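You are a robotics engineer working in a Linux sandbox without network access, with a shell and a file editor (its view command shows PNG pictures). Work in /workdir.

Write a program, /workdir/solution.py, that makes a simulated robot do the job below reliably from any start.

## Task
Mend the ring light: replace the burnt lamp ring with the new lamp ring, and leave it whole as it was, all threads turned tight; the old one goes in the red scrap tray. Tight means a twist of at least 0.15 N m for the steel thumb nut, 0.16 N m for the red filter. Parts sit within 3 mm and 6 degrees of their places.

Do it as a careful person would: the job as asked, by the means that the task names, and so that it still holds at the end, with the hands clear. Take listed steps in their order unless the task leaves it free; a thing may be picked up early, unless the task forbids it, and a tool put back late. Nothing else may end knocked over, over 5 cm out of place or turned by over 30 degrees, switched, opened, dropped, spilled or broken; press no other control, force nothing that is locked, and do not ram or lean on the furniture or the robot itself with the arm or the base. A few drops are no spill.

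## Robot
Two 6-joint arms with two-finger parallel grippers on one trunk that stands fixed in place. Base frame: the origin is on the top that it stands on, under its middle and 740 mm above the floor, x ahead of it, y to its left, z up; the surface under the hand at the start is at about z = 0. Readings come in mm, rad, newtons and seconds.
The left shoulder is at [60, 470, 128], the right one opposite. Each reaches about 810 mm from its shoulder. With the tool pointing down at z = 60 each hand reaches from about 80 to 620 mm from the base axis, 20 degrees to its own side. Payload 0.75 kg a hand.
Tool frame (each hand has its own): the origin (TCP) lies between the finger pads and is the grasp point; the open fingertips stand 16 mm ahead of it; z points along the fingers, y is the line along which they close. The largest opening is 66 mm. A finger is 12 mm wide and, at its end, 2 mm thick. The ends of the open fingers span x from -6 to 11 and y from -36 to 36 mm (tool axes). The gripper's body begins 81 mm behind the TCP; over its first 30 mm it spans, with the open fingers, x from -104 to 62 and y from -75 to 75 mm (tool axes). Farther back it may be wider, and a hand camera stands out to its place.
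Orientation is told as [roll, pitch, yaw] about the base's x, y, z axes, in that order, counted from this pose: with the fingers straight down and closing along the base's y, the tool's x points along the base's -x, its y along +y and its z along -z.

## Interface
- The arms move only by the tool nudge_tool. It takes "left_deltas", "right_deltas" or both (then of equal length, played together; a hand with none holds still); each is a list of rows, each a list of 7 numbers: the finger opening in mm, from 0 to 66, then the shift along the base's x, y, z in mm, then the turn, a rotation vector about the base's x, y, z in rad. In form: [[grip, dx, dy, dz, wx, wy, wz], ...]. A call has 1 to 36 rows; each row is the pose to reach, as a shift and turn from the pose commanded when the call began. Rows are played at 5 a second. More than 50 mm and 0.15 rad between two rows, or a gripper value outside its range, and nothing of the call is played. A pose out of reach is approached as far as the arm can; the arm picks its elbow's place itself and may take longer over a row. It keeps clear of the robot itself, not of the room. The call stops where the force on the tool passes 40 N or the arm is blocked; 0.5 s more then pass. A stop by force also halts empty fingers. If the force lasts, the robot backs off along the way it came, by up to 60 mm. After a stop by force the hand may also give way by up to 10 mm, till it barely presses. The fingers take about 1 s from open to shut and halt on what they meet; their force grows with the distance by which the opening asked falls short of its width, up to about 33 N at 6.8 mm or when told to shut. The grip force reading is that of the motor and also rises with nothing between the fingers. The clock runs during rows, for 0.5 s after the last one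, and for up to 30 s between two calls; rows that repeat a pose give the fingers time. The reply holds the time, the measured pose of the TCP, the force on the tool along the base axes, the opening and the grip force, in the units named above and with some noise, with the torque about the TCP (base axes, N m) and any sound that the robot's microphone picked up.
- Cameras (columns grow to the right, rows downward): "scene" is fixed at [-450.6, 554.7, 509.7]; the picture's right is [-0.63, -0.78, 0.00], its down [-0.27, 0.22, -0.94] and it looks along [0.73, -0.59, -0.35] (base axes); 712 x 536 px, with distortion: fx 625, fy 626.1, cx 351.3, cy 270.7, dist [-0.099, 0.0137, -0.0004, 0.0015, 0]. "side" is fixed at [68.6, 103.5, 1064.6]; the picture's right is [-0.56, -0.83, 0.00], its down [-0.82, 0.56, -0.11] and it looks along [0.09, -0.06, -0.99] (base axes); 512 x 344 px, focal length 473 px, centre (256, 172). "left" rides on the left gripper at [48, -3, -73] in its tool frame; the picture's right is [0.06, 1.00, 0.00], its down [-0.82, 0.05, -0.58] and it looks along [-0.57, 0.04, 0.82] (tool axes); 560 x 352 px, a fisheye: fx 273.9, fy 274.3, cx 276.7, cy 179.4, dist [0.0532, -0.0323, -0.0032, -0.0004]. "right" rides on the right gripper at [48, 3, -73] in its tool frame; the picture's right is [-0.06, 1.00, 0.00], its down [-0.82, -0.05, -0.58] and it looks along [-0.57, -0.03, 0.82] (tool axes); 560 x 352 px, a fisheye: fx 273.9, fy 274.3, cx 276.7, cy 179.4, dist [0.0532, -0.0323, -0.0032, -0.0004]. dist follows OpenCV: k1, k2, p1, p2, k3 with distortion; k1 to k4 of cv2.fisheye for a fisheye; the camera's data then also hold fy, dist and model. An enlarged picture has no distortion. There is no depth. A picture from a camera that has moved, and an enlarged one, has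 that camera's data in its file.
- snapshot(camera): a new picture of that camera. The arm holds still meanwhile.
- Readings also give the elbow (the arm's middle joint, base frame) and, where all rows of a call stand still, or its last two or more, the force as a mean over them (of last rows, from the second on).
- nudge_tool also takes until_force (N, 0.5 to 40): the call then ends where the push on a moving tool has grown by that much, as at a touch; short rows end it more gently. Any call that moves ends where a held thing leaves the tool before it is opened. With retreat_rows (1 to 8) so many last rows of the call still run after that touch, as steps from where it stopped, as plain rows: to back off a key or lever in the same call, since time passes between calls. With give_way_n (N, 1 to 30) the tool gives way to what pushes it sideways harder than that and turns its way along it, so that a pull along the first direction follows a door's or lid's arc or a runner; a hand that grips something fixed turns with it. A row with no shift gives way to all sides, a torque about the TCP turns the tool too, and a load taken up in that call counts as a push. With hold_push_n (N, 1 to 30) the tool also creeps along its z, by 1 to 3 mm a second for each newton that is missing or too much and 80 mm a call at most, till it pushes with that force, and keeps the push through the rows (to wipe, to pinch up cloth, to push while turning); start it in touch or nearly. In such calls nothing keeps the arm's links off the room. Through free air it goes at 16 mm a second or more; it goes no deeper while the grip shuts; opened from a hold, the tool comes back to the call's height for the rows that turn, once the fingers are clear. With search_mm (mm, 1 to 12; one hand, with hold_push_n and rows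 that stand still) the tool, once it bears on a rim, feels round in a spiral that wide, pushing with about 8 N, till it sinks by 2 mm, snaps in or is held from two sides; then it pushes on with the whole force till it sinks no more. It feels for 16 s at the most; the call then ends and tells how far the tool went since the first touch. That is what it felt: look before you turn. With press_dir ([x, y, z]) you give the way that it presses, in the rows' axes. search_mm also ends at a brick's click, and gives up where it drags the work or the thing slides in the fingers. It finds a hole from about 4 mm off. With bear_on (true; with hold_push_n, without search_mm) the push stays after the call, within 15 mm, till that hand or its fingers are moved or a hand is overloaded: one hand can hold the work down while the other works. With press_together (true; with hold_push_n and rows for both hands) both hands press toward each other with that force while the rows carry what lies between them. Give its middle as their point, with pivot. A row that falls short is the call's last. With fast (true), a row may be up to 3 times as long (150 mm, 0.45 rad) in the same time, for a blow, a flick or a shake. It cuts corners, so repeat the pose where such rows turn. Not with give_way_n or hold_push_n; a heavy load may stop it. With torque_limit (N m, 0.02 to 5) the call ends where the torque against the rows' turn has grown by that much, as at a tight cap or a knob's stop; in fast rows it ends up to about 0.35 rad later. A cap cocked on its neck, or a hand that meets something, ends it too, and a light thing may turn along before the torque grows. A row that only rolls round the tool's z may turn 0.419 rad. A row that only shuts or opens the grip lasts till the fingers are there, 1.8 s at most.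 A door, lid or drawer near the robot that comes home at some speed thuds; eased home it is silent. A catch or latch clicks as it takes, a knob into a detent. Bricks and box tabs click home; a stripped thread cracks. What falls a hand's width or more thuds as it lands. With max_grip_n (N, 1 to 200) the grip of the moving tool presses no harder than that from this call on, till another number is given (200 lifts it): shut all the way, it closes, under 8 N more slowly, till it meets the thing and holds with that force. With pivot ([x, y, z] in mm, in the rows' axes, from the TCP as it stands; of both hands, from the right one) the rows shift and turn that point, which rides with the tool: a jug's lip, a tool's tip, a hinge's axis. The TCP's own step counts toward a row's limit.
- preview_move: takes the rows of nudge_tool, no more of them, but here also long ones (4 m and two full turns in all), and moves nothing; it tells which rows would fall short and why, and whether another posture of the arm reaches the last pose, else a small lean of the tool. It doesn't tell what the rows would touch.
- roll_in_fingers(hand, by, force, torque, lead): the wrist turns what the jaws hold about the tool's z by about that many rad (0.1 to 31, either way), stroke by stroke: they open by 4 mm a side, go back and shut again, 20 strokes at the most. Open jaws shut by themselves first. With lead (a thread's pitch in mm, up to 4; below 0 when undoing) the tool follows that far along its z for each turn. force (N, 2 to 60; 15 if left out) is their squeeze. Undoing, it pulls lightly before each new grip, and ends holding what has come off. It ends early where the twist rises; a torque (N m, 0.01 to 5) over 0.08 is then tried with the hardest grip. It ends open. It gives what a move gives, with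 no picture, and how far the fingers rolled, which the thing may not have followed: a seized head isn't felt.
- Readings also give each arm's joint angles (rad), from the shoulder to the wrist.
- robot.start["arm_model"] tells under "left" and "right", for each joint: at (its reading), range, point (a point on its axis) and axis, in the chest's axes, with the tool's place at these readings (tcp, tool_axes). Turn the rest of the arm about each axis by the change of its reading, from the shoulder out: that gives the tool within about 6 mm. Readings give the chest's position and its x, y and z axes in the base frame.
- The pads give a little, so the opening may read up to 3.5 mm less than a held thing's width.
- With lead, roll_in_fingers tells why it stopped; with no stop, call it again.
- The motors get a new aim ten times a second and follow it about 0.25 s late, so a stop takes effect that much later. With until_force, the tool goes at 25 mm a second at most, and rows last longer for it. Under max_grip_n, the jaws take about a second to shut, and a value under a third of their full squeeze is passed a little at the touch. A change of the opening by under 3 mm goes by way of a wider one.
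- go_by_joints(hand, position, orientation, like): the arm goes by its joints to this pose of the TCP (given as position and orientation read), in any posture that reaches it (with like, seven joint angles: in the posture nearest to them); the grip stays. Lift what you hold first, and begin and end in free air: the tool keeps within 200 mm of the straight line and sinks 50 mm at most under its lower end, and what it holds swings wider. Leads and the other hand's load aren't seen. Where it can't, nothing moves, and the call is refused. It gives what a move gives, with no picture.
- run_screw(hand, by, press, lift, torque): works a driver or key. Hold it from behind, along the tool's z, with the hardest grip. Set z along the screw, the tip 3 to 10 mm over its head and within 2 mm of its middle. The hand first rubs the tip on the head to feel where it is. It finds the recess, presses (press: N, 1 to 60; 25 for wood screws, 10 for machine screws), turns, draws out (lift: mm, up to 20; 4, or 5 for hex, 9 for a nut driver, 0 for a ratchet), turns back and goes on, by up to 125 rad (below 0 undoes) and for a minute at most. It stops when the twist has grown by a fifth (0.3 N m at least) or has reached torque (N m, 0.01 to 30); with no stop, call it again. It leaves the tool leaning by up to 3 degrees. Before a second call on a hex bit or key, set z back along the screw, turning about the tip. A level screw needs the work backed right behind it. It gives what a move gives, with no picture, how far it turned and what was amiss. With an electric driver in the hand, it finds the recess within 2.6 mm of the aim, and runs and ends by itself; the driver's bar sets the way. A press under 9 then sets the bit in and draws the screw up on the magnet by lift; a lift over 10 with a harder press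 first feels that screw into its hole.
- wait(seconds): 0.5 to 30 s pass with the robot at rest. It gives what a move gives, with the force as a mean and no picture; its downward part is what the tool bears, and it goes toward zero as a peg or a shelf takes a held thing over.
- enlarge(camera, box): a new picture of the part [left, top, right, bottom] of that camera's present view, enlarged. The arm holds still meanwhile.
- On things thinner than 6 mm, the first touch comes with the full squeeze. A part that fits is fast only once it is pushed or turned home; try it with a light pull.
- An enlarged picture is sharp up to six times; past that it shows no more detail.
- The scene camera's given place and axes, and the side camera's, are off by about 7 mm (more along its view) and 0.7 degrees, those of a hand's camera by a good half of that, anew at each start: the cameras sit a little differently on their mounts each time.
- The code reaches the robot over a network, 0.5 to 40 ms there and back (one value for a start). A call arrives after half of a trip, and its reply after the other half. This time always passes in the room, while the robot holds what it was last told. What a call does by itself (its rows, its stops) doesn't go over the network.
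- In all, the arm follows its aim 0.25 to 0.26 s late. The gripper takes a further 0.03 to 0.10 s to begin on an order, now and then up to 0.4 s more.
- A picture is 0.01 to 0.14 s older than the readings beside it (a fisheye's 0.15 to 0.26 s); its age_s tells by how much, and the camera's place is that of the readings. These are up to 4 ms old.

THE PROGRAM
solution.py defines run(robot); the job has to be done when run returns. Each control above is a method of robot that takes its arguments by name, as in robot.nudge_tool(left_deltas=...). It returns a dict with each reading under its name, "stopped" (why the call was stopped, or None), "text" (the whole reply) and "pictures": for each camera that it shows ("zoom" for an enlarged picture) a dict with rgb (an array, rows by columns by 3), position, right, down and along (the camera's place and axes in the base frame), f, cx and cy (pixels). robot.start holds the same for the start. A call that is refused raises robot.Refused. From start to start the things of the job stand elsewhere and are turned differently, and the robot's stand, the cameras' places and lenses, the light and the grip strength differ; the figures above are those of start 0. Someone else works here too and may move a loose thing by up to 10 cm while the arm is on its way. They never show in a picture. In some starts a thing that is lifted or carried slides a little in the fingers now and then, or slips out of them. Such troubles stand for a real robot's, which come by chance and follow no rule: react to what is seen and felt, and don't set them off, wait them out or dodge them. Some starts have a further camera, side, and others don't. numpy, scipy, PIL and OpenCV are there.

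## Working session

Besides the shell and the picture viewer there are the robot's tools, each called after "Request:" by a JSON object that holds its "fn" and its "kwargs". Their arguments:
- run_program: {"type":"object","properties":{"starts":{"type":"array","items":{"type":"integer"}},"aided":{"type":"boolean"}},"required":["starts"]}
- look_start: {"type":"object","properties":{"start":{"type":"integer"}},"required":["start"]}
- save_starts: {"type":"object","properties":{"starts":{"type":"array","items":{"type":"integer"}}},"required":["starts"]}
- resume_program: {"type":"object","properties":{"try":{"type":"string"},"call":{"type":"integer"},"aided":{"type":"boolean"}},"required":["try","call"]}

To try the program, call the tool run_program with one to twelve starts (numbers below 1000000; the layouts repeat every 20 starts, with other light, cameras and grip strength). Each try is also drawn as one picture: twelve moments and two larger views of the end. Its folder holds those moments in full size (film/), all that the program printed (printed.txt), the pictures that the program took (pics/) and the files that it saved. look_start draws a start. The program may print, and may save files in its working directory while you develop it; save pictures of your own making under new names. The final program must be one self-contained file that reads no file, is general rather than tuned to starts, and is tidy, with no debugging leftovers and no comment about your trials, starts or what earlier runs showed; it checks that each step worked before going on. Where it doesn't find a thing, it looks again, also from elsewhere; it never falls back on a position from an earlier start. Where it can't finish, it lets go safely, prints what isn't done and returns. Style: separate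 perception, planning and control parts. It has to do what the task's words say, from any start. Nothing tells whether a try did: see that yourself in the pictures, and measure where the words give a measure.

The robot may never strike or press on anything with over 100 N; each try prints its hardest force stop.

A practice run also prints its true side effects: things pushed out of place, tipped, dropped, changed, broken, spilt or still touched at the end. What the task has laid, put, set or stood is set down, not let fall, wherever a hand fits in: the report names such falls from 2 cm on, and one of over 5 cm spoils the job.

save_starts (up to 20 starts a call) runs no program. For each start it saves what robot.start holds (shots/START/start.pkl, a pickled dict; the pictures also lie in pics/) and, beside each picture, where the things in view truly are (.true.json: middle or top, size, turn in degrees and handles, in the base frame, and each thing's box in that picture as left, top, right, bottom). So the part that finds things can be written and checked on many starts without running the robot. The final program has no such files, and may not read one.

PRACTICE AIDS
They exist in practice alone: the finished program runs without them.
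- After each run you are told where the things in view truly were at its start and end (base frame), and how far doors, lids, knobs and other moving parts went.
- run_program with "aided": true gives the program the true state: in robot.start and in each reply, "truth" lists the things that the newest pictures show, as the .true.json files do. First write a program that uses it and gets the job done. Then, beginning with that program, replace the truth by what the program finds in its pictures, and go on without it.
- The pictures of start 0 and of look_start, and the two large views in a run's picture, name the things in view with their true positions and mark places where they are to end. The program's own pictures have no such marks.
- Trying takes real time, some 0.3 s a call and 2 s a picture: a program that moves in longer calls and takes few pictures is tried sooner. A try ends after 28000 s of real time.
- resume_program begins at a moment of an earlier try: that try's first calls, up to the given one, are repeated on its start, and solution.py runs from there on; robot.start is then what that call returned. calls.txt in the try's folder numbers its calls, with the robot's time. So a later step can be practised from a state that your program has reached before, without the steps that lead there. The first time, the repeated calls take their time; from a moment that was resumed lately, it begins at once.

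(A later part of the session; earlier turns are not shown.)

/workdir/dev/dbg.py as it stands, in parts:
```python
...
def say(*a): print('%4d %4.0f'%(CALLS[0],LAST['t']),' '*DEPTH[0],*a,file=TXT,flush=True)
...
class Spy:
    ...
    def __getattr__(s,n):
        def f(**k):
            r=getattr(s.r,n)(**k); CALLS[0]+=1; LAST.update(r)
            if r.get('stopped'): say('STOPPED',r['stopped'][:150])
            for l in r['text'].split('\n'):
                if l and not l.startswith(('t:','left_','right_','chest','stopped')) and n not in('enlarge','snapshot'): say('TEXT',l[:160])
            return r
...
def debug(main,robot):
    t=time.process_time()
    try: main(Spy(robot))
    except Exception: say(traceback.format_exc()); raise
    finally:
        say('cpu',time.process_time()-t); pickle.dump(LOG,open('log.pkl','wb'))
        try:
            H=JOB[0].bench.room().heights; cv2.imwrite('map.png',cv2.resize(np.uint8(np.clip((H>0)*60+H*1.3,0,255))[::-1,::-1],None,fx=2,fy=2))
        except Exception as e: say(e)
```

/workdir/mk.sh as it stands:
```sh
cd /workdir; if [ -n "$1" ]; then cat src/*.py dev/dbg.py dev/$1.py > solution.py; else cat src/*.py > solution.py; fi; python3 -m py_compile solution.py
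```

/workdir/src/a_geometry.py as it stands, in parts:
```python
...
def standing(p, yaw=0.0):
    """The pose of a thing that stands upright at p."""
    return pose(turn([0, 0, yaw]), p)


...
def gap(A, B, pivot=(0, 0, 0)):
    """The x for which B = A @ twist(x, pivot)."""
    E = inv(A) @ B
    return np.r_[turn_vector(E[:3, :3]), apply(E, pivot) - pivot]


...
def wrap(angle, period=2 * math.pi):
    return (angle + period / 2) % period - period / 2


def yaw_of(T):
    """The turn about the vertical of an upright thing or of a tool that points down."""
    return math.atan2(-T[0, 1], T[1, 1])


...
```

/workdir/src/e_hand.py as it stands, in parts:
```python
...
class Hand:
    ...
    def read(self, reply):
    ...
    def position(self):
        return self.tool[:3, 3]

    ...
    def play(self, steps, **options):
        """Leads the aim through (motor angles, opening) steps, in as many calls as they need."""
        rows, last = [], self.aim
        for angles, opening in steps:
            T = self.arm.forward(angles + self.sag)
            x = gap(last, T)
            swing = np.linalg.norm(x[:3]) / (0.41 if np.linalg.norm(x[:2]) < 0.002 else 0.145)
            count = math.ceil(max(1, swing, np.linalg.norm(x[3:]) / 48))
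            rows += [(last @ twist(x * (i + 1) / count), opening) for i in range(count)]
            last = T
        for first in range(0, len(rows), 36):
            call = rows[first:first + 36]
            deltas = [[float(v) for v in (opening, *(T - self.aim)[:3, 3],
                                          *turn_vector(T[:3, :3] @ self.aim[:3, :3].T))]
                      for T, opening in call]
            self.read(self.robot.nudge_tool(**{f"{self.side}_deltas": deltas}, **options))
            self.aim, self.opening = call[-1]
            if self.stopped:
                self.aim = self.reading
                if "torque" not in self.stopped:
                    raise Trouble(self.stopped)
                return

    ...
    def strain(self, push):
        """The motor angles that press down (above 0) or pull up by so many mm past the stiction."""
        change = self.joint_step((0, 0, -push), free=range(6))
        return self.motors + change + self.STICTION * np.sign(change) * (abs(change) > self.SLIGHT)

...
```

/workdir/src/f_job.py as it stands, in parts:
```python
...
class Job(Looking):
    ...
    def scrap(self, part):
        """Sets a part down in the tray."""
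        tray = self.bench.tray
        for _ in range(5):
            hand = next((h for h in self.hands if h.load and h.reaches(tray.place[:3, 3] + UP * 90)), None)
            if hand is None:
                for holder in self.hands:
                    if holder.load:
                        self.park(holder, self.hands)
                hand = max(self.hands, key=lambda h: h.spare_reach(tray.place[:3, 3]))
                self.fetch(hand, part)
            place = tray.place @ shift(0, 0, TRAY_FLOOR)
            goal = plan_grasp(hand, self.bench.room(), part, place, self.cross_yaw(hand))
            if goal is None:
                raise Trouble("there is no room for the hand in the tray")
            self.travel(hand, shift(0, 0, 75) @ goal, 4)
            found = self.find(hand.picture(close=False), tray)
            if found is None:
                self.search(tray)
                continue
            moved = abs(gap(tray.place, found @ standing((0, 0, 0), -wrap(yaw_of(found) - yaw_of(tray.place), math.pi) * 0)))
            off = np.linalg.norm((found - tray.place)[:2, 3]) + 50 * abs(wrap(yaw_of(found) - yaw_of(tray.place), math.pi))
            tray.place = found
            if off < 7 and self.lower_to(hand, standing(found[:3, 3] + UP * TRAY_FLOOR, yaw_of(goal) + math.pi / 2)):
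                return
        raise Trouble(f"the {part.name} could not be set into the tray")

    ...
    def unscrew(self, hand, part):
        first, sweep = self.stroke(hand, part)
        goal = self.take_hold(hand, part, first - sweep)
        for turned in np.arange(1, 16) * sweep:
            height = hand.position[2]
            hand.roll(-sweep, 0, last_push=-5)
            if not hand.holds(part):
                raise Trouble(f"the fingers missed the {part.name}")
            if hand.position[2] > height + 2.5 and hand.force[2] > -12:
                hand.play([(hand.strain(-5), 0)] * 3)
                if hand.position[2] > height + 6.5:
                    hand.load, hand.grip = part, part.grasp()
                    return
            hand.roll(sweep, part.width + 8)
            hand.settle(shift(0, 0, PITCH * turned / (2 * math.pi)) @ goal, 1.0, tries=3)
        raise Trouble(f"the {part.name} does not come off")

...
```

```bash
cd /workdir && python3 - <<'E'
import re
s=open('src/e_hand.py').read()
s=s.replace("""            swing = np.linalg.norm(x[:3]) / (0.41 if np.linalg.norm(x[:2]) < 0.002 else 0.145)
""","""            only_rolls = np.linalg.norm(x[:2]) < 0.001 and np.linalg.norm(x[3:]) < 0.5
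            swing = np.linalg.norm(x[:3]) / (0.41 if only_rolls else 0.145)
""")
open('src/e_hand.py','w').write(s)
s=open('dev/dbg.py').read()
s=s.replace("except Exception: say(traceback.format_exc()); raise","except Exception as e: say(traceback.format_exc()[-900:]); print('CRASH',repr(e))")
open('dev/dbg.py','w').write(s)
E
sh mk.sh full; cat runs/011_start3/log.txt
```

```text
   2    3  > survey
   2    3   > seek_light
   3    6    TEXT right joints allow a turn about the tool's z of: [2.793, -3.142]
   4    9    TEXT left joints allow a turn about the tool's z of: [3.491, -2.443]
   4    9    travel left [200. 110. 290.]/-35 [-1.9  2.1 10.5]
   5    9    sight 0.58 [-0.6 -1.8  0.  -1.3  0.4 -1.7]
   5    9   > calibrate left
   6   16    TEXT left joints allow a turn about the tool's z of: [2.967, -2.967]
   6   16    travel left [301.   63.9 230. ]/-60 [-0.5 -0.8  4.2]
   9   16    sight 0.68 [ 0.3  0.1 -0.4 -2.7 -3.   2.1]
  10   22    TEXT left joints allow a turn about the tool's z of: [2.094, -3.84]
  10   22    travel left [335.7  68.3 195. ]/-106 [0.8 0.1 1.4]
  11   22    sight 0.72 [-0.  -0.3  0.   0.  -0.1 -0.1]
  12   28    TEXT left joints allow a turn about the tool's z of: [3.84, -2.094]
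  12   28    travel left [279.8  36.  180. ]/-14 [ 1.  -1.7  3. ]
  13   28    sight 0.62 [ 0.3  0.7  0.1  1.  -0.2  1.2]
  14   32   TEXT left joints allow a turn about the tool's z of: [3.665, -2.443]
  14   32   travel left [200. 110. 290.]/-35 [ 0.8 -0.7 -3.4]
  15   32   find scrap tray None [([280.0, -270.0, 14.0], -90.0, 0)]
  15   32   find new lamp ring [ 174.4 -122.4    0. ]/0 [([153.0, -113.0, 7.0], -78.0, 0)]
  16   51   TEXT left joints allow a turn about the tool's z of: [3.84, -2.094]
  16   51   travel left [290. 210. 320.]/-0 [-2.6  1.  -1.5]
  17   51   find scrap tray [ 307.5 -246.3    0. ]/3 [([280.0, -270.0, 14.0], -90.0, 0)]
  18   70   TEXT left joints allow a turn about the tool's z of: [4.363, -1.571]
  18   70   travel left [100. 220. 320.]/-0 [ 2.3 -2.7 -0.9]
  19   70   > calibrate right
  20   74    TEXT left joints allow a turn about the tool's z of: [3.142, -2.793]
  21   79    TEXT right joints allow a turn about the tool's z of: [2.967, -2.967]
  22   80    TEXT right joints allow a turn about the tool's z of: [2.967, -2.967]
  22   80    travel right [293.2 -32.  230. ]/62 [-1.5 -0.4  7.1]
  25   80    sight 0.72 [  2.3   0.8  -3.1 -16.8  12.5   2.4]
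  26   87    TEXT right joints allow a turn about the tool's z of: [2.094, -4.014]
  26   87    travel right [274.3  -0.7 195. ]/16 [ 0.9 -1.9 -2.1]
  27   87    sight 0.67 [-0.2  0.4 -0.3  2.8  0.2 -0. ]
  28   93    TEXT right joints allow a turn about the tool's z of: [3.84, -2.269]
  28   93    travel right [333.6 -23.8 180. ]/108 [-0.5 -0.  -1.2]
  29   93    sight 0.71 [ 0.4 -0.3  0.1 -1.4  0.2  0.3]
  30   98   TEXT right joints allow a turn about the tool's z of: [2.269, -3.665]
  30   98   travel right [ 200. -110.  290.]/35 [1.8 2.3 1.5]
  32  100   TEXT right joints allow a turn about the tool's z of: [2.094, -4.014]
  32  100   travel right [ 290. -210.  320.]/-0 [-0.9 -0.1 -1.7]
  34  103   TEXT right joints allow a turn about the tool's z of: [1.396, -4.538]
  34  103   travel right [ 100. -220.  320.]/-0 [-0.2  2.6 -5. ]
  35  103  > take_off red filter
  35  103   > unscrew left red filter
  35  103    > take_hold left red filter -2.59
  36  107     TEXT right joints allow a turn about the tool's z of: [2.793, -3.316]
  37  113     TEXT left joints allow a turn about the tool's z of: [1.396, -4.538]
  37  113     travel left [322.9  24.6 163.6]/-148 [ 1.6 -0.3 -1. ]
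  38  114     TEXT left joints allow a turn about the tool's z of: [1.396, -4.538]
  39  114     sight 0.68 [-0.3 -0.7  0.1  0.3  1.5 -1.9]
  40  116     TEXT left joints allow a turn about the tool's z of: [1.396, -4.538]
  41  117     TEXT left joints allow a turn about the tool's z of: [1.396, -4.538]
  42  118     TEXT left joints allow a turn about the tool's z of: [1.396, -4.538]
  42  118     settle 0.8 False [-0.  -0.3  1.4]
  43  118     sight 0.68 [-0.2  0.1  0.  -0.6 -1.1 -0.1]
  44  120     TEXT left joints allow a turn about the tool's z of: [1.396, -4.538]
  45  121     TEXT left joints allow a turn about the tool's z of: [1.396, -4.538]
  46  122     TEXT left joints allow a turn about the tool's z of: [1.396, -4.538]
  47  123     TEXT left joints allow a turn about the tool's z of: [1.396, -4.538]
  47  123     settle 0.8 False [0.5 1.1 0.1]
  48  126    TEXT left joints allow a turn about the tool's z of: [3.491, -2.443]
  48  126    roll -2.10 [323.8  23.5 137.4] yaw -28 w 33.9 F [  1.4  -1.  -18.6] tw -0.06 [([310.0, 73.0, 125.0], -90.0, 0), ([310.0, -13.0, 125.0], -90.0, 0), ([310.0, 30.0, 124.0], 30.0, 0)]
  49  129    TEXT left joints allow a turn about the tool's z of: [1.396, -4.538]
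  50  130    TEXT left joints allow a turn about the tool's z of: [1.396, -4.538]
  51  131    TEXT left joints allow a turn about the tool's z of: [1.396, -4.538]
  52  132    TEXT left joints allow a turn about the tool's z of: [1.396, -4.538]
  52  132    settle 1.0 False [-0.1  0.  -1. ]
  53  135    TEXT left joints allow a turn about the tool's z of: [3.491, -2.443]
  53  135    roll -2.10 [323.   24.8 139.6] yaw -28 w 34.0 F [  0.8  -2.5 -18.7] tw -0.06 [([310.0, 73.0, 125.0], -90.0, 0), ([310.0, -13.0, 125.0], -90.0, 0), ([310.0, 30.0, 125.0], 150.0, 0)]
  54  137    TEXT left joints allow a turn about the tool's z of: [1.396, -4.538]
  55  140    TEXT left joints allow a turn about the tool's z of: [3.491, -2.443]
  55  140    roll -2.10 [323.3  24.4 140.4] yaw -29 w 33.9 F [  7.3 -13.2 -12.9] tw -0.02 [([310.0, 73.0, 125.0], -90.0, 0), ([310.0, -13.0, 125.0], -90.0, 0), ([310.0, 30.0, 125.0], -90.0, 0)]
  56  143    TEXT left joints allow a turn about the tool's z of: [1.396, -4.538]
  57  144    TEXT left joints allow a turn about the tool's z of: [1.396, -4.538]
  58  147    TEXT left joints allow a turn about the tool's z of: [3.491, -2.443]
  58  147    roll -2.10 [323.   24.8 140.3] yaw -28 w 33.9 F [ -0.6   0.5 -19.4] tw -0.04 [([310.0, 73.0, 125.0], -90.0, 0), ([310.0, -13.0, 125.0], -90.0, 0), ([310.0, 30.0, 125.0], 30.0, 0)]
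  59  150    TEXT left joints allow a turn about the tool's z of: [1.396, -4.538]
  60  152    TEXT left joints allow a turn about the tool's z of: [3.491, -2.443]
  60  152    roll -2.10 [323.1  24.3 140.3] yaw -29 w 33.8 F [  3.   -5.  -18.7] tw -0.06 [([310.0, 73.0, 125.0], -90.0, 0), ([310.0, -13.0, 125.0], -90.0, 0), ([310.0, 30.0, 126.0], 149.0, 0)]
  61  155    TEXT left joints allow a turn about the tool's z of: [1.396, -4.538]
  62  156    TEXT left joints allow a turn about the tool's z of: [1.396, -4.538]
  63  159    TEXT left joints allow a turn about the tool's z of: [3.491, -2.443]
  63  159    roll -2.10 [323.7  24.6 140.2] yaw -28 w 34.1 F [  0.2   0.  -16.4] tw -0.04 [([310.0, 73.0, 125.0], -90.0, 0), ([310.0, -13.0, 125.0], -90.0, 0), ([310.0, 30.0, 126.0], -91.0, 0)]
  64  162    TEXT left joints allow a turn about the tool's z of: [1.396, -4.538]
  65  164    TEXT left joints allow a turn about the tool's z of: [3.491, -2.443]
  65  164    roll -2.10 [322.9  25.8 143.6] yaw -28 w 34.1 F [-0.2  0.8 -4.3] tw -0.01 [([310.0, 73.0, 125.0], -90.0, 0), ([310.0, -13.0, 125.0], -90.0, 0), ([309.0, 31.0, 130.0], 29.0, 1)]
  66  165    TEXT left joints allow a turn about the tool's z of: [3.491, -2.443]
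  67  168    TEXT left joints allow a turn about the tool's z of: [1.396, -4.538]
  68  169    TEXT left joints allow a turn about the tool's z of: [1.396, -4.538]
  69  170    TEXT left joints allow a turn about the tool's z of: [1.396, -4.538]
  70  172    TEXT left joints allow a turn about the tool's z of: [1.396, -4.538]
  70  172    settle 1.0 False [0.9 0.5 0.8]
  71  174    TEXT left joints allow a turn about the tool's z of: [3.491, -2.443]
  71  174    roll -2.10 [323.7  24.6 144.1] yaw -28 w 33.8 F [ 4.6 -8.  -0.7] tw -0.02 [([310.0, 73.0, 125.0], -90.0, 0), ([310.0, -13.0, 125.0], -90.0, 0), ([309.0, 32.0, 132.0], 149.0, 0)]
  72  175    TEXT left joints allow a turn about the tool's z of: [3.491, -2.443]
  73  177   TEXT left joints allow a turn about the tool's z of: [3.491, -2.443]
  73  177   push [ 0.9 -1.4  2.2] [322.1  27.2 156.3] yaw -28 w 33.8 F [-1.8  3.  -3.2] tw 0.01
  74  177   grip [ 1.3  0.4 -0.   0.2  1.   0.1] w 33.8 at [320.5  28.4 136. ] [([307.0, 34.0, 144.0], 149.0, 1)]
  74  177   sight 0.69 [ 0.4 -0.1 -0.4 -0.3  0.2  0. ]
  74  177  > park left [left]
  75  182   TEXT left joints allow a turn about the tool's z of: [2.793, -3.142]
  75  182   travel left [170.   69.3  62. ]/-88 [-1.3 -0.1 -3.2]
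  76  182   grip [ 0.4  0.3  0.   0.2  1.  -0.1] w 33.8 at [171.1  71.7  44.5] [([160.0, 84.0, 51.0], 89.0, 0)]
  77  183   TEXT left joints allow a turn about the tool's z of: [2.793, -3.142]
  78  186   TEXT left joints allow a turn about the tool's z of: [2.793, -3.142]
  78  186   push [-0.   0.7 -4.7] [169.8  67.8  21.8] yaw -88 w 33.8 F [-1.4  6.2  5. ] tw -0.05
  79  186   TEXT left joints allow a turn about the tool's z of: [2.793, -3.142]
  80  188   TEXT left joints allow a turn about the tool's z of: [2.793, -3.142]
  80  188   push [-0.5  1.   1.6] [170.6  66.7  60.4] yaw -88 w 46.1 F [-0.2 -1.2 -1. ] tw -0.05
  80  188   lower_to [170.  70.   0.]/2 True
  80  188  > take_off right thumb nut
  80  188   > unscrew right right thumb nut
  80  188    > take_hold right right thumb nut -1.52
  81  194     TEXT left joints allow a turn about the tool's z of: [3.142, -2.793]
  82  199     TEXT right joints allow a turn about the tool's z of: [0.349, -5.585]
  83  200     TEXT right joints allow a turn about the tool's z of: [0.349, -5.585]
  83  200     travel right [325.  -18.7 167.8]/-87 [-1.1 -0.  -2.7]
  84  201     TEXT right joints allow a turn about the tool's z of: [0.349, -5.585]
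  85  201     sight 0.79 [ 0.3 -0.1  0.  -0.3  1.7  0.5]
  86  203     TEXT right joints allow a turn about the tool's z of: [0.349, -5.585]
  87  204     TEXT right joints allow a turn about the tool's z of: [0.349, -5.585]
  88  205     TEXT right joints allow a turn about the tool's z of: [0.349, -5.585]
  88  205     settle 0.8 False [ 0.6 -0.9  1.5]
  89  205     sight 0.76 [-0.1 -0.1 -0.2  0.9 -1.   0.1]
  90  207     TEXT right joints allow a turn about the tool's z of: [0.349, -5.585]
  91  208     TEXT right joints allow a turn about the tool's z of: [0.349, -5.585]
  92  209     TEXT right joints allow a turn about the tool's z of: [0.349, -5.585]
  93  210     TEXT right joints allow a turn about the tool's z of: [0.349, -5.585]
  93  210     settle 0.8 False [-0.   0.5  0.8]
  94  215    TEXT right joints allow a turn about the tool's z of: [5.585, -0.349]
  94  215    roll -5.30 [324.4 -19.  140.3] yaw -144 w 22.8 F [ -3.5  -4.7 -17.1] tw -0.01 [([310.0, 73.0, 125.0], -90.0, 0), ([310.0, -13.0, 126.0], -147.0, 0)]
  95  219    TEXT right joints allow a turn about the tool's z of: [0.349, -5.585]
  96  224    TEXT right joints allow a turn about the tool's z of: [5.585, -0.349]
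  96  224    roll -5.30 [324.1 -18.9 142.9] yaw -144 w 22.7 F [ -2.3  -4.4 -18.5] tw -0.06 [([310.0, 73.0, 125.0], -90.0, 0), ([310.0, -13.0, 126.0], 157.0, 0)]
  97  228    TEXT right joints allow a turn about the tool's z of: [0.349, -5.585]
  98  229    TEXT right joints allow a turn about the tool's z of: [0.349, -5.585]
  99  234    TEXT right joints allow a turn about the tool's z of: [5.585, -0.349]
  99  234    roll -5.30 [324.6 -18.8 144.6] yaw -144 w 22.6 F [ -2.5  -5.3 -17.5] tw -0.05 [([310.0, 73.0, 125.0], -90.0, 0), ([310.0, -13.0, 127.0], 99.0, 0)]
 100  238    TEXT right joints allow a turn about the tool's z of: [0.349, -5.585]
 101  239    TEXT right joints allow a turn about the tool's z of: [0.349, -5.585]
 102  240    TEXT right joints allow a turn about the tool's z of: [0.349, -5.585]
 103  244    TEXT right joints allow a turn about the tool's z of: [5.585, -0.349]
 103  244    roll -5.30 [324.6 -17.8 145.3] yaw -144 w 22.5 F [-3.7 -7.3 -8.7] tw -0.01 [([310.0, 73.0, 125.0], -90.0, 0), ([310.0, -13.0, 128.0], 43.0, 0)]
 104  249    TEXT right joints allow a turn about the tool's z of: [0.349, -5.585]
 105  250    TEXT right joints allow a turn about the tool's z of: [0.349, -5.585]
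 106  251    TEXT right joints allow a turn about the tool's z of: [0.349, -5.585]
 107  256    TEXT right joints allow a turn about the tool's z of: [5.585, -0.349]
 107  256    roll -5.30 [324.1 -18.9 144.9] yaw -144 w 22.1 F [ -5.3  -9.4 -10. ] tw -0.06 [([310.0, 73.0, 125.0], -90.0, 0), ([310.0, -13.0, 129.0], -12.0, 0)]
 108  260    TEXT right joints allow a turn about the tool's z of: [0.349, -5.585]
 109  264    TEXT right joints allow a turn about the tool's z of: [5.585, -0.349]
 109  264    roll -5.30 [324.5 -18.1 144.5] yaw -144 w 22.0 F [ -2.4  -5.1 -10.3] tw -0.01 [([310.0, 73.0, 125.0], -90.0, 0), ([310.0, -13.0, 130.0], -71.0, 0)]
 110  269    TEXT right joints allow a turn about the tool's z of: [0.349, -5.585]
 111  273    TEXT right joints allow a turn about the tool's z of: [5.585, -0.349]
 111  273    roll -5.30 [324.7 -17.7 146.3] yaw -144 w 22.2 F [ -5.3  -8.6 -12. ] tw -0.02 [([310.0, 73.0, 125.0], -90.0, 0), ([310.0, -13.0, 131.0], -130.0, 0)]
 112  277    TEXT right joints allow a turn about the tool's z of: [0.349, -5.585]
 113  278    TEXT right joints allow a turn about the tool's z of: [0.349, -5.585]
 114  280    TEXT right joints allow a turn about the tool's z of: [0.349, -5.585]
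 115  281    TEXT right joints allow a turn about the tool's z of: [0.349, -5.585]
 115  281    settle 1.0 False [-1.5 -1.8  2.7]
 116  285    TEXT right joints allow a turn about the tool's z of: [5.585, -0.349]
 116  285    roll -5.30 [326.  -17.6 150.9] yaw -144 w 22.6 F [-1.5 -2.4 -3.2] tw -0.02 [([310.0, 73.0, 125.0], -90.0, 0), ([310.0, -13.0, 138.0], 171.0, 1)]
 117  286    TEXT right joints allow a turn about the tool's z of: [5.585, -0.349]
 118  287   TEXT right joints allow a turn about the tool's z of: [5.585, -0.349]
 118  287   push [0.5 0.9 2.3] [325.  -19.4 158.7] yaw -144 w 22.6 F [6.6 8.8 1.3] tw 0.02
 119  287   grip [ 1.   0.  -0.   0.  -3.1  1.1] w 22.6 at [323.6 -20.1 137.2] [([310.0, 73.0, 125.0], -90.0, 0), ([309.0, -15.0, 146.0], 171.0, 0)]
 119  287   sight 0.75 [ 0.1  0.3 -0.  -0.   0.3 -0.6]
 119  287  > park right [right]
 120  294   TEXT right joints allow a turn about the tool's z of: [3.142, -2.793]
 121  295   TEXT right joints allow a turn about the tool's z of: [3.142, -2.793]
 121  295   travel right [170.  -19.3  62. ]/92 [-1.   0.3 -3.5]
 122  295   grip [ 1.8  0.1  0.   0.1 -2.9  1.4] w 22.6 at [171.8 -18.5  43.5] [([310.0, 73.0, 125.0], -90.0, 0), ([158.0, -8.0, 51.0], 47.0, 0)]
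 123  296   TEXT right joints allow a turn about the tool's z of: [3.142, -2.793]
 124  298   TEXT right joints allow a turn about the tool's z of: [3.142, -2.793]
 124  298   push [-0.3 -2.7 -4.9] [170.5 -20.2  22.9] yaw 92 w 22.6 F [-1.7 -4.2  4.4] tw 0.05
 125  299   TEXT right joints allow a turn about the tool's z of: [3.142, -2.793]
 126  301   TEXT right joints allow a turn about the tool's z of: [3.142, -2.793]
 126  301   push [ 0.4 -1.7  2.3] [170.1 -17.9  59.7] yaw 92 w 33.9 F [ 0.8  3.5 -0.3] tw 0.00
 126  301   lower_to [170. -20.   0.]/-178 True
 126  301  > take_off left thumb nut
 126  301   > unscrew left left thumb nut
 126  301    > take_hold left left thumb nut -3.66
 127  307     TEXT right joints allow a turn about the tool's z of: [2.793, -3.316]
 127  307     Traceback (most recent call last):
  File "solution.py", line 1565, in debug
    try: main(Spy(robot))
         ~~~~^^^^^^^^^^^^
  File "solution.py", line 1499, in run
    Job(robot).mend()
    ~~~~~~~~~~~~~~~^^
  File "solution.py", line 1488, in mend
    hand = self.take_off(part)
  File "solution.py", line 1532, in g
    try: r=f(self,*a,**k)
           ~^^^^^^^^^^^^^
  File "solution.py", line 1406, in take_off
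    self.unscrew(hand, part)
    ~~~~~~~~~~~~^^^^^^^^^^^^
  File "solution.py", line 1532, in g
    try: r=f(self,*a,**k)
           ~^^^^^^^^^^^^^
  File "solution.py", line 1387, in unscrew
    goal = self.take_hold(hand, part, first - sweep)
  File "solution.py", line 1532, in g
    try: r=f(self,*a,**k)
           ~^^^^^^^^^^^^^
  File "solution.py", line 1377, in take_hold
    self.travel(hand, shift(0, 0, max(part.height + 12, 160 - goal[2, 3])) @ goal, 2)
    ~~~~~~~~~~~^^^^^^^^^^^^^^^^^^^^^^^^^^^^^^^^^^^^^^^^^^^^^^^^^^^^^^^^^^^^^^^^^^^^^^
  File "solution.py", line 1532, in g
    try: r=f(self,*a,**k)
           ~^^^^^^^^^^^^^
  File "solution.py", line 1147, in travel
    hand.move(*plan_route(hand, goal))
    ~~~~~~~~~^^^^^^^^^^^^^^^^^^^^^^^^^
  File "solution.py", line 1532, in g
    try: r=f(self,*a,**k)
           ~^^^^^^^^^^^^^
  File "solution.py", line 1043, in move
    self.drive(path, **options)
    ~~~~~~~~~~^^^^^^^^^^^^^^^^^
  File "solution.py", line 1017, in drive
    self.play(steps + [steps[-1], (motors, self.opening)], **options)
    ~~~~~~~~~^^^^^^^^^^^^^^^^^^^^^^^^^^^^^^^^^^^^^^^^^^^^^^^^^^^^^^^^
  File "solution.py", line 1000, in play
    self.read(self.robot.nudge_tool(**{f"{self.side}_deltas": deltas}, **options))
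              ~~~~~~~~~~~~~~~~~~~~~^^^^^^^^^^^^^^^^^^^^^^^^^^^^^^^^^^^^^^^^^^^^^^
  File "solution.py", line 1513, in f
    r=getattr(s.r,n)(**k); CALLS[0]+=1; LAST.update(r)
           ~~~~~~~~~~~~^^
Refused: row 19 steps farther than a row can; nothing moved

 127  307     cpu 60.233888493
```

```bash
cd /workdir && python3 - <<'E'
s=open('dev/dbg.py').read()
s=s.replace("and n not in('enlarge','snapshot')","and n not in('enlarge','snapshot') and 'joints allow' not in l")
open('dev/dbg.py','w').write(s)
s=open('src/f_job.py').read()
s=s.replace("""            if hand.position[2] > height + 2.5 and hand.force[2] > -12:
                hand.play([(hand.strain(-5), 0)] * 3)
""","""            if hand.position[2] > height + 2.5 and hand.force[2] > -12:
                for _ in range(2):
                    hand.play([(hand.strain(-5), 0)] * 3)
""")
s=s.replace("""            moved = abs(gap(tray.place, found @ standing((0, 0, 0), -wrap(yaw_of(found) - yaw_of(tray.place), math.pi) * 0)))
""","")
open('src/f_job.py','w').write(s)
E
sh mk.sh full
```

```text
(no output)
```

Request:
{"fn": "run_program", "kwargs": {"starts": [0,1,3], "aided": true}}

```text
start 0: the program ran to its end; ended at 905 s after 467 calls; force stops 0; side effects: none; picture: runs/012_start0/film.png
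truly, at the start (base frame, mm): lamp ring middle [128.0, 112.0, 7.0], turned 10.0 degrees; reflector ring middle [260.0, 80.0, 82.0], turned -90.0 degrees; diffuser ring middle [260.0, 80.0, 93.0], turned -90.0 degrees; polariser ring middle [260.0, 80.0, 103.0], turned -90.0 degrees; lamp clamp middle [260.0, 80.0, 113.0], turned -90.0 degrees; steel thumb nut middle [260.0, 123.0, 125.0], turned -90.0 degrees; steel thumb nut middle [260.0, 37.0, 125.0], turned -90.0 degrees; red filter middle [260.0, 80.0, 124.0], turned -90.0 degrees; burnt lamp ring middle [260.0, 80.0, 69.0], turned -90.0 degrees; red scrap tray top [230.0, -220.0, 4.0], turned -90.0 degrees; ring light leaflet middle [505.0, 198.0, 133.0], turned -80.0 degrees; scrap tray middle [230.0, -220.0, 14.0], turned -90.0 degrees
truly, at the end (base frame, mm): lamp ring middle [261.0, 80.0, 69.0], turned 11.0 degrees; reflector ring middle [260.0, 80.0, 82.0], turned -100.0 degrees; diffuser ring middle [260.0, 80.0, 93.0], turned -89.0 degrees; polariser ring middle [261.0, 80.0, 103.0], turned -90.0 degrees; lamp clamp middle [260.0, 81.0, 113.0], turned -90.0 degrees; steel thumb nut middle [260.0, 123.0, 126.0], turned 168.0 degrees; steel thumb nut middle [303.0, 236.0, 8.0], turned 46.0 degrees; red filter middle [117.0, 14.0, 7.0], turned 69.0 degrees; burnt lamp ring middle [230.0, -217.0, 11.0], turned 31.0 degrees; red scrap tray top [228.0, -216.0, 4.0], turned -90.0 degrees; ring light leaflet middle [505.0, 198.0, 133.0], turned -80.0 degrees; scrap tray middle [228.0, -216.0, 14.0], turned -90.0 degrees; pen pot middle [600.0, -420.0, 49.0], turned -90.0 degrees
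CRASH Trouble('stopped in row 5 (left hand): the held thing left the tool; the commanded pose is now the measured one')

start 1: the program ran to its end; ended at 538 s after 269 calls; force stops 0; side effects: none; picture: runs/012_start1/film.png
truly, at the start (base frame, mm): lamp ring middle [226.0, -146.0, 7.0], turned -85.0 degrees; reflector ring middle [260.0, 30.0, 82.0], turned -90.0 degrees; diffuser ring middle [260.0, 30.0, 93.0], turned -90.0 degrees; polariser ring middle [260.0, 30.0, 103.0], turned -90.0 degrees; lamp clamp middle [260.0, 30.0, 113.0], turned -90.0 degrees; steel thumb nut middle [260.0, 73.0, 125.0], turned -90.0 degrees; steel thumb nut middle [260.0, -13.0, 125.0], turned -90.0 degrees; red filter middle [260.0, 30.0, 124.0], turned -90.0 degrees; burnt lamp ring middle [260.0, 30.0, 69.0], turned -90.0 degrees; red scrap tray top [230.0, -270.0, 4.0], turned -90.0 degrees; ring light leaflet middle [443.0, 60.0, 133.0], turned -97.0 degrees; scrap tray middle [230.0, -270.0, 14.0], turned -90.0 degrees
truly, at the end (base frame, mm): lamp ring middle [226.0, -146.0, 7.0], turned -85.0 degrees; reflector ring middle [199.0, 270.0, 6.0], turned -84.0 degrees; diffuser ring middle [125.0, 213.0, 5.0], turned -77.0 degrees; polariser ring middle [117.0, 25.0, 5.0], turned 11.0 degrees; lamp clamp middle [288.0, 225.0, 4.0], turned -90.0 degrees; steel thumb nut middle [202.0, 178.0, 8.0], turned -42.0 degrees; steel thumb nut middle [142.0, -79.0, 8.0], turned -66.0 degrees; red filter middle [129.0, 124.0, 7.0], turned -32.0 degrees; burnt lamp ring middle [60.0, 94.0, 7.0], turned 60.0 degrees; red scrap tray top [230.0, -270.0, 4.0], turned -90.0 degrees; scrap tray middle [230.0, -270.0, 14.0], turned -90.0 degrees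; ring light leaflet middle [443.0, 60.0, 133.0], turned -97.0 degrees; pen pot middle [600.0, -470.0, 49.0], turned -90.0 degrees
CRASH Trouble('no hand can get at the burnt lamp ring')

start 3: the program ran to its end; ended at 559 s after 280 calls; force stops 0; side effects: none; picture: runs/012_start3/film.png
truly, at the start (base frame, mm): lamp ring middle [153.0, -113.0, 7.0], turned -78.0 degrees; reflector ring middle [310.0, 30.0, 82.0], turned -90.0 degrees; diffuser ring middle [310.0, 30.0, 93.0], turned -90.0 degrees; polariser ring middle [310.0, 30.0, 103.0], turned -90.0 degrees; lamp clamp middle [310.0, 30.0, 113.0], turned -90.0 degrees; steel thumb nut middle [310.0, 73.0, 125.0], turned -90.0 degrees; steel thumb nut middle [310.0, -13.0, 125.0], turned -90.0 degrees; red filter middle [310.0, 30.0, 124.0], turned -90.0 degrees; burnt lamp ring middle [310.0, 30.0, 69.0], turned -90.0 degrees; red scrap tray top [280.0, -270.0, 4.0], turned -90.0 degrees; scrap tray middle [280.0, -270.0, 14.0], turned -90.0 degrees; ring light leaflet middle [573.0, -61.0, 133.0], turned -93.0 degrees
truly, at the end (base frame, mm): lamp ring middle [153.0, -113.0, 7.0], turned -78.0 degrees; reflector ring middle [124.0, 157.0, 6.0], turned -89.0 degrees; diffuser ring middle [399.0, 237.0, 5.0], turned -86.0 degrees; polariser ring middle [314.0, 193.0, 5.0], turned -28.0 degrees; lamp clamp middle [148.0, 38.0, 4.0], turned -90.0 degrees; steel thumb nut middle [405.0, 160.0, 8.0], turned -164.0 degrees; steel thumb nut middle [404.0, -95.0, 8.0], turned 38.0 degrees; red filter middle [215.0, 158.0, 7.0], turned -47.0 degrees; burnt lamp ring middle [94.0, -48.0, 7.0], turned -29.0 degrees; red scrap tray top [280.0, -270.0, 4.0], turned -90.0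 degrees; scrap tray middle [280.0, -270.0, 14.0], turned -90.0 degrees
CRASH Trouble('no hand can get at the burnt lamp ring')
```

```bash
cd /workdir && awk '$1>=235' runs/012_start0/log.txt | cut -c1-200 | grep -v "settle 0.8 True" | head -150
```

```text
 236  483    push [-0.3 -1.5  7.7] [122.9 -51.3  54.3] yaw -22 w 62.8 F [-0.2 -6.8 -0.4] tw 0.01
 236  483    lower_to [120. -50.   0.]/68 True
 236  483   > fetch right burnt lamp ring
 236  483    > pick_up right burnt lamp ring
 238  494     travel right [123.3 -52.9  62. ]/-22 [-0.4 -0.8  1.5]
 240  495     find burnt lamp ring [121.7 -46.    0. ]/0 [([109.0, -68.0, 7.0], -19.0, 0)]
 241  496     travel right [124.5 -47.1  37. ]/-22 [-0.5  1.3  0.7]
 242  496     find burnt lamp ring [121.3 -45.5   0. ]/0 [([109.0, -68.0, 7.0], -19.0, 0)]
 245  501     push [0.6 1.3 3. ] [123.7 -47.1  50.7] yaw -22 w 50.8 F [ 0.3  2.  -1.5] tw -0.04
 246  501     grip [-0.3 -0.6 -0.  -0.1 -1.2  2. ] w 50.8 at [122.1 -46.6  33. ] [([109.0, -68.0, 40.0], -19.0, 0)]
 247  506   travel right [ 236.9 -170.5   99. ]/28 [ 0.3 -1.1 -1. ]
 248  506   find scrap tray [ 239.7 -205.     0. ]/-2 [([230.0, -220.0, 14.0], -90.0, 0)]
 249  513   travel right [ 242.4 -203.5   99. ]/28 [ 1.2 -0.1  0.6]
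 250  513   find scrap tray [ 239.7 -204.3    0. ]/-2 [([230.0, -220.0, 14.0], -90.0, 0)]
 251  513   grip [-1.4 -0.6 -0.  -0.  -1.3  1.7] w 50.8 at [ 240.1 -204.4   80.1] [([233.0, -222.0, 85.0], 31.0, 0)]
 253  520   push [-0.3 -1.2 -5. ] [ 241.7 -202.1   23.7] yaw 28 w 50.8 F [-1.4 -2.4 15.4] tw 0.01
 255  522   push [0.5 1.3 0.9] [ 241.5 -203.    61.1] yaw 28 w 62.5 F [-0.4  0.6 -0.6] tw -0.04
 255  522   lower_to [ 239.7 -204.3    4. ]/118 True
 255  522  > put_on new lamp ring
 255  522   > fetch left new lamp ring
 255  522    > pick_up left new lamp ring
 257  532     travel left [147.3 128.4  62. ]/-92 [-2.8  0.2  2.4]
 259  532     find new lamp ring [142.8 126.6   0. ]/0 [([128.0, 112.0, 7.0], 10.0, 0)]
 260  534     travel left [142.8 123.6  37. ]/-92 [-0.3 -0.   0.1]
 261  534     find new lamp ring [143.6 127.2   0. ]/0 [([128.0, 112.0, 7.0], 10.0, 0)]
 264  539     push [-0.1  0.1  1.9] [143.3 123.3  52.3] yaw -92 w 50.1 F [ 0.5 -1.6 -1.6] tw -0.05
 265  539     grip [ 0.3  1.   0.  -0.4  0.2 -9.1] w 50.1 at [143.1 126.5  23.3] [([128.0, 111.0, 29.0], 12.0, 2)]
 265  539   > slide_home left new lamp ring
 265  539    > thread_onto left new lamp ring -1.60
 267  543     travel left [276.1  92.6 166.1]/-92 [-0.4  1.   1.9]
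 268  543     grip [ 0.3  1.5  0.  -0.4  0.2 -9.2] w 50.1 at [277.1  95.  134.9] [([261.0, 79.0, 141.0], 12.0, 1)]
 268  543     sight 0.86 [ 0.1 -0.1 -0.1 -0.3  0.2  0.3]
 269  544     settle 0.7 True [ 0.   0.4 -0.5]
 270  544     grip [ 0.2  1.6  0.  -0.4  0.2 -9.2] w 50.1 at [276.1  95.4 130. ] [([260.0, 80.0, 136.0], 11.0, 0)]
 270  544     sight 0.83 [-0.1  0.1  0.1 -0.1 -0.3  0.3]
 270  544     settle 0.6 True [ 0.1  0.  -0.7]
 271  547     push [ 0.1 -0.3 -0.6] [275.8  92.9 147.9] yaw -92 w 50.1 F [-1.2  1.8 -2.2] tw 0.00
 272  547     grip [ 0.3  1.7  0.  -0.4  0.2 -9.2] w 50.1 at [276.8  96.1 118.6] [([260.0, 81.0, 125.0], 12.0, 1)]
 272  547     sight 0.82 [ 0.1 -0.1 -0.1  0.4 -0.4  0.6]
 273  550    push [ 0.3  1.  -3.5] [275.6  91.7  91.7] yaw -92 w 50.1 F [-1.1  1.6  3. ] tw -0.02
 275  553    push [-0.2 -0.1  0.5] [276.4  91.4 112.1] yaw -92 w 63.0 F [ 2.  -3.9  0.5] tw 0.01
 275  553  > put_on reflector ring
 275  553   > fetch left reflector ring
 275  553    > pick_up left reflector ring
 276  558     travel left [382.7 180.4  62. ]/18 [ 0.1  0.3 -1.9]
 278  559     find reflector ring [377.7 180.    0. ]/0 [([362.0, 166.0, 6.0], 20.0, 0)]
 280  562     travel left [380.4 181.4  37. ]/28 [-0.1  0.1 -1.6]
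 281  562     find reflector ring [379.4 180.    0. ]/0 [([362.0, 166.0, 6.0], 20.0, 0)]
 284  567     push [-0.4  0.3  2.1] [381.6 180.7  50.8] yaw 28 w 50.2 F [ 0.5  0.4 -1.4] tw -0.01
 285  567     grip [ 0.8 -0.3  0.   0.   0.8  0.1] w 50.2 at [378.2 179.1  31.5] [([363.0, 166.0, 39.0], 20.0, 0)]
 285  567   > slide_home left reflector ring
 285  567    > thread_onto left reflector ring -1.60
 287  574     travel left [276.2  92.1 156.4]/-92 [-0.4  0.6  1. ]
 288  574     grip [ 1.2 -0.4  0.   0.1  0.9  0.3] w 50.2 at [276.6  95.3 136.1] [([260.0, 79.0, 142.0], -100.0, 1)]
 288  574     sight 0.77 [ 0.   0.1  0.2  0.7  0.7 -0.7]
 291  577     settle 0.7 True [-0.2  0.1  0.1]
 292  577     grip [ 1.3 -0.4  0.   0.1  0.9  0.3] w 50.2 at [276.8  95.8 129.9] [([261.0, 81.0, 135.0], -100.0, 2)]
 292  577     sight 0.75 [ 0.  -0.  -0.1 -0.6 -0.5 -0.2]
 294  580     settle 0.6 True [ 0.6 -0.1 -1.5]
 295  582     push [ 0.6 -0.1 -2.4] [275.5  92.3 139.7] yaw -92 w 50.2 F [-2.   3.  -2.4] tw 0.04
 296  582     grip [ 1.4 -0.4  0.   0.1  0.9  0.3] w 50.2 at [276.3  96.3 120.2] [([260.0, 81.0, 124.0], -100.0, 2)]
 296  582     sight 0.76 [-0.1 -0.  -0.1 -0.3 -0.2  1.1]
 297  585    push [-0.2  0.7 -3.9] [276.3  91.6  96.2] yaw -91 w 50.2 F [-2.4  3.2  1.2] tw 0.01
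 299  587    push [-0.3  1.7 -0.4] [276.   89.7 118.5] yaw -91 w 62.6 F [ 2.  -5.2  0.9] tw 0.01
 299  587  > put_on diffuser ring
 299  587   > fetch left diffuser ring
 299  587    > pick_up left diffuser ring
 300  591     travel left [107.6 215.5  62. ]/-132 [-3.   0.5 -3. ]
 302  592     find diffuser ring [108.2 218.    0. ]/0 [([92.0, 203.0, 5.0], -129.0, 0)]
 303  594     travel left [106.2 215.8  35. ]/-132 [ 1.   0.3 -1.1]
 304  594     find diffuser ring [108.  217.4   0. ]/0 [([92.0, 203.0, 5.0], -129.0, 0)]
 307  599     push [-0.2  0.7 -0.7] [105.8 214.4  55.9] yaw -132 w 50.9 F [-0.7  0.9 -1.2] tw -0.03
 308  599     grip [ 1.1  0.5 -0.   0.1  0.7 -0.2] w 50.9 at [108.4 216.9  36.8] [([92.0, 201.0, 41.0], -129.0, 0)]
 308  599   > slide_home left diffuser ring
 308  599    > thread_onto left diffuser ring -1.60
 310  604     travel left [275.9  92.3 156.3]/-92 [-0.4  0.3  2.4]
 311  604     grip [ 1.2 -0.2 -0.  -0.2  0.7 -0.2] w 50.9 at [276.4  95.2 135. ] [([259.0, 79.0, 140.0], -90.0, 1)]
 311  604     sight 0.76 [ 0.1 -0.1  0.   1.   0.6 -1. ]
 312  605     settle 0.7 True [ 0.  -0.3  0.1]
 313  605     grip [ 1.3 -0.2 -0.  -0.1  0.7 -0.1] w 50.9 at [276.8  96.1 129.8] [([262.0, 81.0, 133.0], -89.0, 1)]
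 313  605     sight 0.78 [-0.1  0.1 -0.  -0.9 -0.7  0.9]
 314  607     settle 0.6 True [0.1 0.6 0.2]
 315  609     push [ 0.8 -0.7  0.2] [275.6  93.  137.1] yaw -92 w 50.9 F [-0.3  1.  -0.6] tw -0.01
 316  609     grip [ 1.4 -0.4 -0.  -0.1  0.8 -0.1] w 50.9 at [275.5  96.4 117.5] [([259.0, 80.0, 122.0], -89.0, 1)]
 316  609     sight 0.76 [-0.   0.2  0.  -0.2  0.1 -0.2]
 317  611    push [ 0.7  0.4 -4.6] [275.6  92.  108.8] yaw -92 w 50.9 F [ 0.7 -1.8  5.7] tw 0.03
 319  614    push [ 0.8 -1.1  1.5] [274.8  93.  129.2] yaw -92 w 63.9 F [ 1.5 -2.5  0.7] tw -0.02
 319  614  > put_on polariser ring
 319  614   > fetch left polariser ring
 319  614    > pick_up left polariser ring
 320  618     travel left [197.7 -23.1  62. ]/-132 [2.8 0.9 0.7]
 322  618     find polariser ring [200.3 -20.6   0. ]/0 [([186.0, -36.0, 5.0], -130.0, 0)]
 324  621     travel left [198.3 -22.8  35. ]/-132 [0.2 0.5 0.4]
 325  621     find polariser ring [201.  -20.7   0. ]/0 [([186.0, -36.0, 5.0], -130.0, 0)]
 328  626     push [-0.  -0.7  4.7] [200.3 -21.8  48.5] yaw -132 w 50.9 F [ 2.2 -7.7 -0.8] tw 0.02
 329  626     grip [-0.8  0.1  0.   0.1 -3.   1.8] w 50.9 at [200.9 -21.6  31.3] [([187.0, -37.0, 37.0], -130.0, 1)]
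 329  626   > slide_home left polariser ring
 329  626    > thread_onto left polariser ring -1.60
 331  631     travel left [276.1  95.5 154.2]/-92 [ 0.5  0.1 -1.1]
 332  631     grip [-1.  -0.2  0.   0.  -3.1  1.7] w 50.9 at [276.3  95.8 138. ] [([261.0, 80.0, 143.0], -90.0, 1)]
 332  631     sight 0.76 [-0.1  0.   0.1 -0.7  0.1 -0.8]
 333  632     settle 0.7 True [ 0.4 -0.4 -0.7]
 334  632     grip [-1.1 -0.2  0.   0.  -3.1  1.6] w 50.9 at [276.4  96.3 130.3] [([259.0, 81.0, 134.0], -90.0, 1)]
 334  632     sight 0.73 [ 0.1 -0.3 -0.2  0.9  0.3  0.6]
 335  634     settle 0.6 True [ 0.3  0.2 -0.7]
 336  636     push [-0.1  1.3 -0.6] [276.3  94.3 136. ] yaw -92 w 50.9 F [-1.9  0.7 -0.4] tw 0.01
 337  636     grip [-0.7 -0.2  0.   0.  -3.1  1.7] w 50.9 at [276.3  94.6 118.4] [([260.0, 80.0, 123.0], -90.0, 1)]
 337  636     sight 0.74 [-0.1  0.3  0.2 -0.3 -0.4 -0. ]
 338  638    push [-0.4  0.7 -3.5] [276.6  95.  115.8] yaw -92 w 50.9 F [-2.8  3.9  3. ] tw 0.02
 340  640    push [-0.5  1.   1.9] [277.2  94.  135.4] yaw -92 w 63.5 F [ 1.7 -2.8  0. ] tw -0.00
 340  640  > put_on lamp clamp
 340  640   > fetch left lamp clamp
 340  640    > pick_up left lamp clamp
 341  644     travel left [239.3 305.8  62. ]/-92 [-0.2  2.5 -2.3]
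 343  645     find lamp clamp [241.  311.5   0. ]/-2 [([221.0, 295.0, 4.0], -89.0, 0)]
 344  649     travel left [240.9 308.5  33. ]/-92 [-0.7  0.6 -0.6]
 345  649     find lamp clamp [240.6 310.3   0. ]/-2 [([221.0, 295.0, 4.0], -89.0, 0)]
 348  656     push [-0.4  0.6 -1.5] [241.5 306.   54.9] yaw -92 w 51.0 F [-1.4  1.   0. ] tw 0.04
 349  656     grip [0.6 0.1 0.3 0.  0.6 0.8] w 51.0 at [242.1 309.8  37.2] [([222.0, 294.0, 41.0], -89.0, 1)]
 349  656   > slide_home left lamp clamp
 349  656    > thread_onto left lamp clamp -1.60
 350  660     travel left [276.   92.3 158.8]/-92 [ 0.2 -0.4  2.6]
 351  660     grip [0.6 0.1 0.3 0.  0.6 0.8] w 51.0 at [276.   96.1 138.5] [([259.0, 80.0, 142.0], -90.0, 1)]
 351  660     sight 0.90 [ 0.1 -0.1 -0.1  1.5  1.1 -0.5]
 354  663     settle 0.7 True [ 0.2 -0.2  1.3]
 355  663     grip [0.7 0.1 0.3 0.  0.6 0.8] w 51.0 at [277.1  95.9 132.9] [([262.0, 81.0, 136.0], -90.0, 1)]
 355  663     sight 0.88 [-0.   0.  -0.  -1.2 -0.5 -0.4]
 359  668     settle 0.6 False [ 0.5 -1.2 -0.9]
 360  670     push [ 0.2  0.  -2.6] [275.8  92.3 142.4] yaw -92 w 51.0 F [-3.3  3.3 -2.3] tw 0.01
 361  670     grip [0.7 0.1 0.3 0.  0.6 0.8] w 51.0 at [276.   95.6 124.7] [([260.0, 81.0, 127.0], -90.0, 1)]
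 361  670     sight 0.89 [ 0.  -0.   0.  -0.5  0.2  0.7]
 362  672    push [-0.1  0.3 -4.4] [276.1  92.1 128.2] yaw -92 w 51.0 F [-0.2 -2.3  2. ] tw 0.02
 364  674    push [ 0.5 -0.5 -1.2] [275.4  92.7 151.2] yaw -92 w 64.3 F [ 0.4 -1.4 -0.7] tw -0.01
 364  674  > put_on left thumb nut
 364  674   > fetch left left thumb nut
 364  674    > pick_up left left thumb nut
 365  678     travel left [189.9 227.3  62. ]/-102 [-0.7  1.2 -2.3]
 367  678     find left thumb nut [190.2 226.9   0. ]/0 [([172.0, 213.0, 8.0], -21.0, 0), ([303.0, 236.0, 8.0], 46.0, 0)]
 369  681     travel left [190.1 226.2  40.8]/-102 [-0.8  0.6 -1.5]
 370  681     find left thumb nut [190.2 226.5   0. ]/0 [([172.0, 213.0, 8.0], -21.0, 0), ([303.0, 236.0, 8.0], 46.0, 0)]
 374  687     push [-1.  -0.7 -0.8] [190.1 226.   58.9] yaw -102 w 22.4 F [-0.4  1.4 -1.3] tw -0.03
 375  687     grip [ 3.3 -0.   0.   0.1  0.5 -0.2] w 22.4 at [190.9 227.7  35.7] [([173.0, 213.0, 44.0], -21.0, 0), ([303.0, 236.0, 8.0], 46.0, 0)]
 375  687   > screw_on left left thumb nut
 375  687    > thread_onto left left thumb nut 1.62
 376  695     travel left [277.6 139.  164.2]/93 [ 1.4 -1.3 -0.1]
 377  695     grip [ 3.  -0.  -0.   0.1  0.9  0.9] w 22.4 at [276.6 139.  142.1] [([260.0, 125.0, 149.0], 173.0, 4), ([303.0, 236.0, 8.0], 46.0, 0)]
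 377  695     sight 0.83 [-0.4  0.2 -0.2 -1.9 -1.3  0.8]
 378  696     settle 0.7 True [ 0.3 -0.3  0.6]
 379  696     grip [ 2.7 -0.  -0.   0.1  0.8  0.7] w 22.4 at [277.2 138.9 133.2] [([259.0, 123.0, 141.0], 172.0, 3), ([303.0, 236.0, 8.0], 46.0, 0)]
 379  696     sight 0.83 [ 0.1 -0.1  0.1  0.7  0.7  0.2]
```

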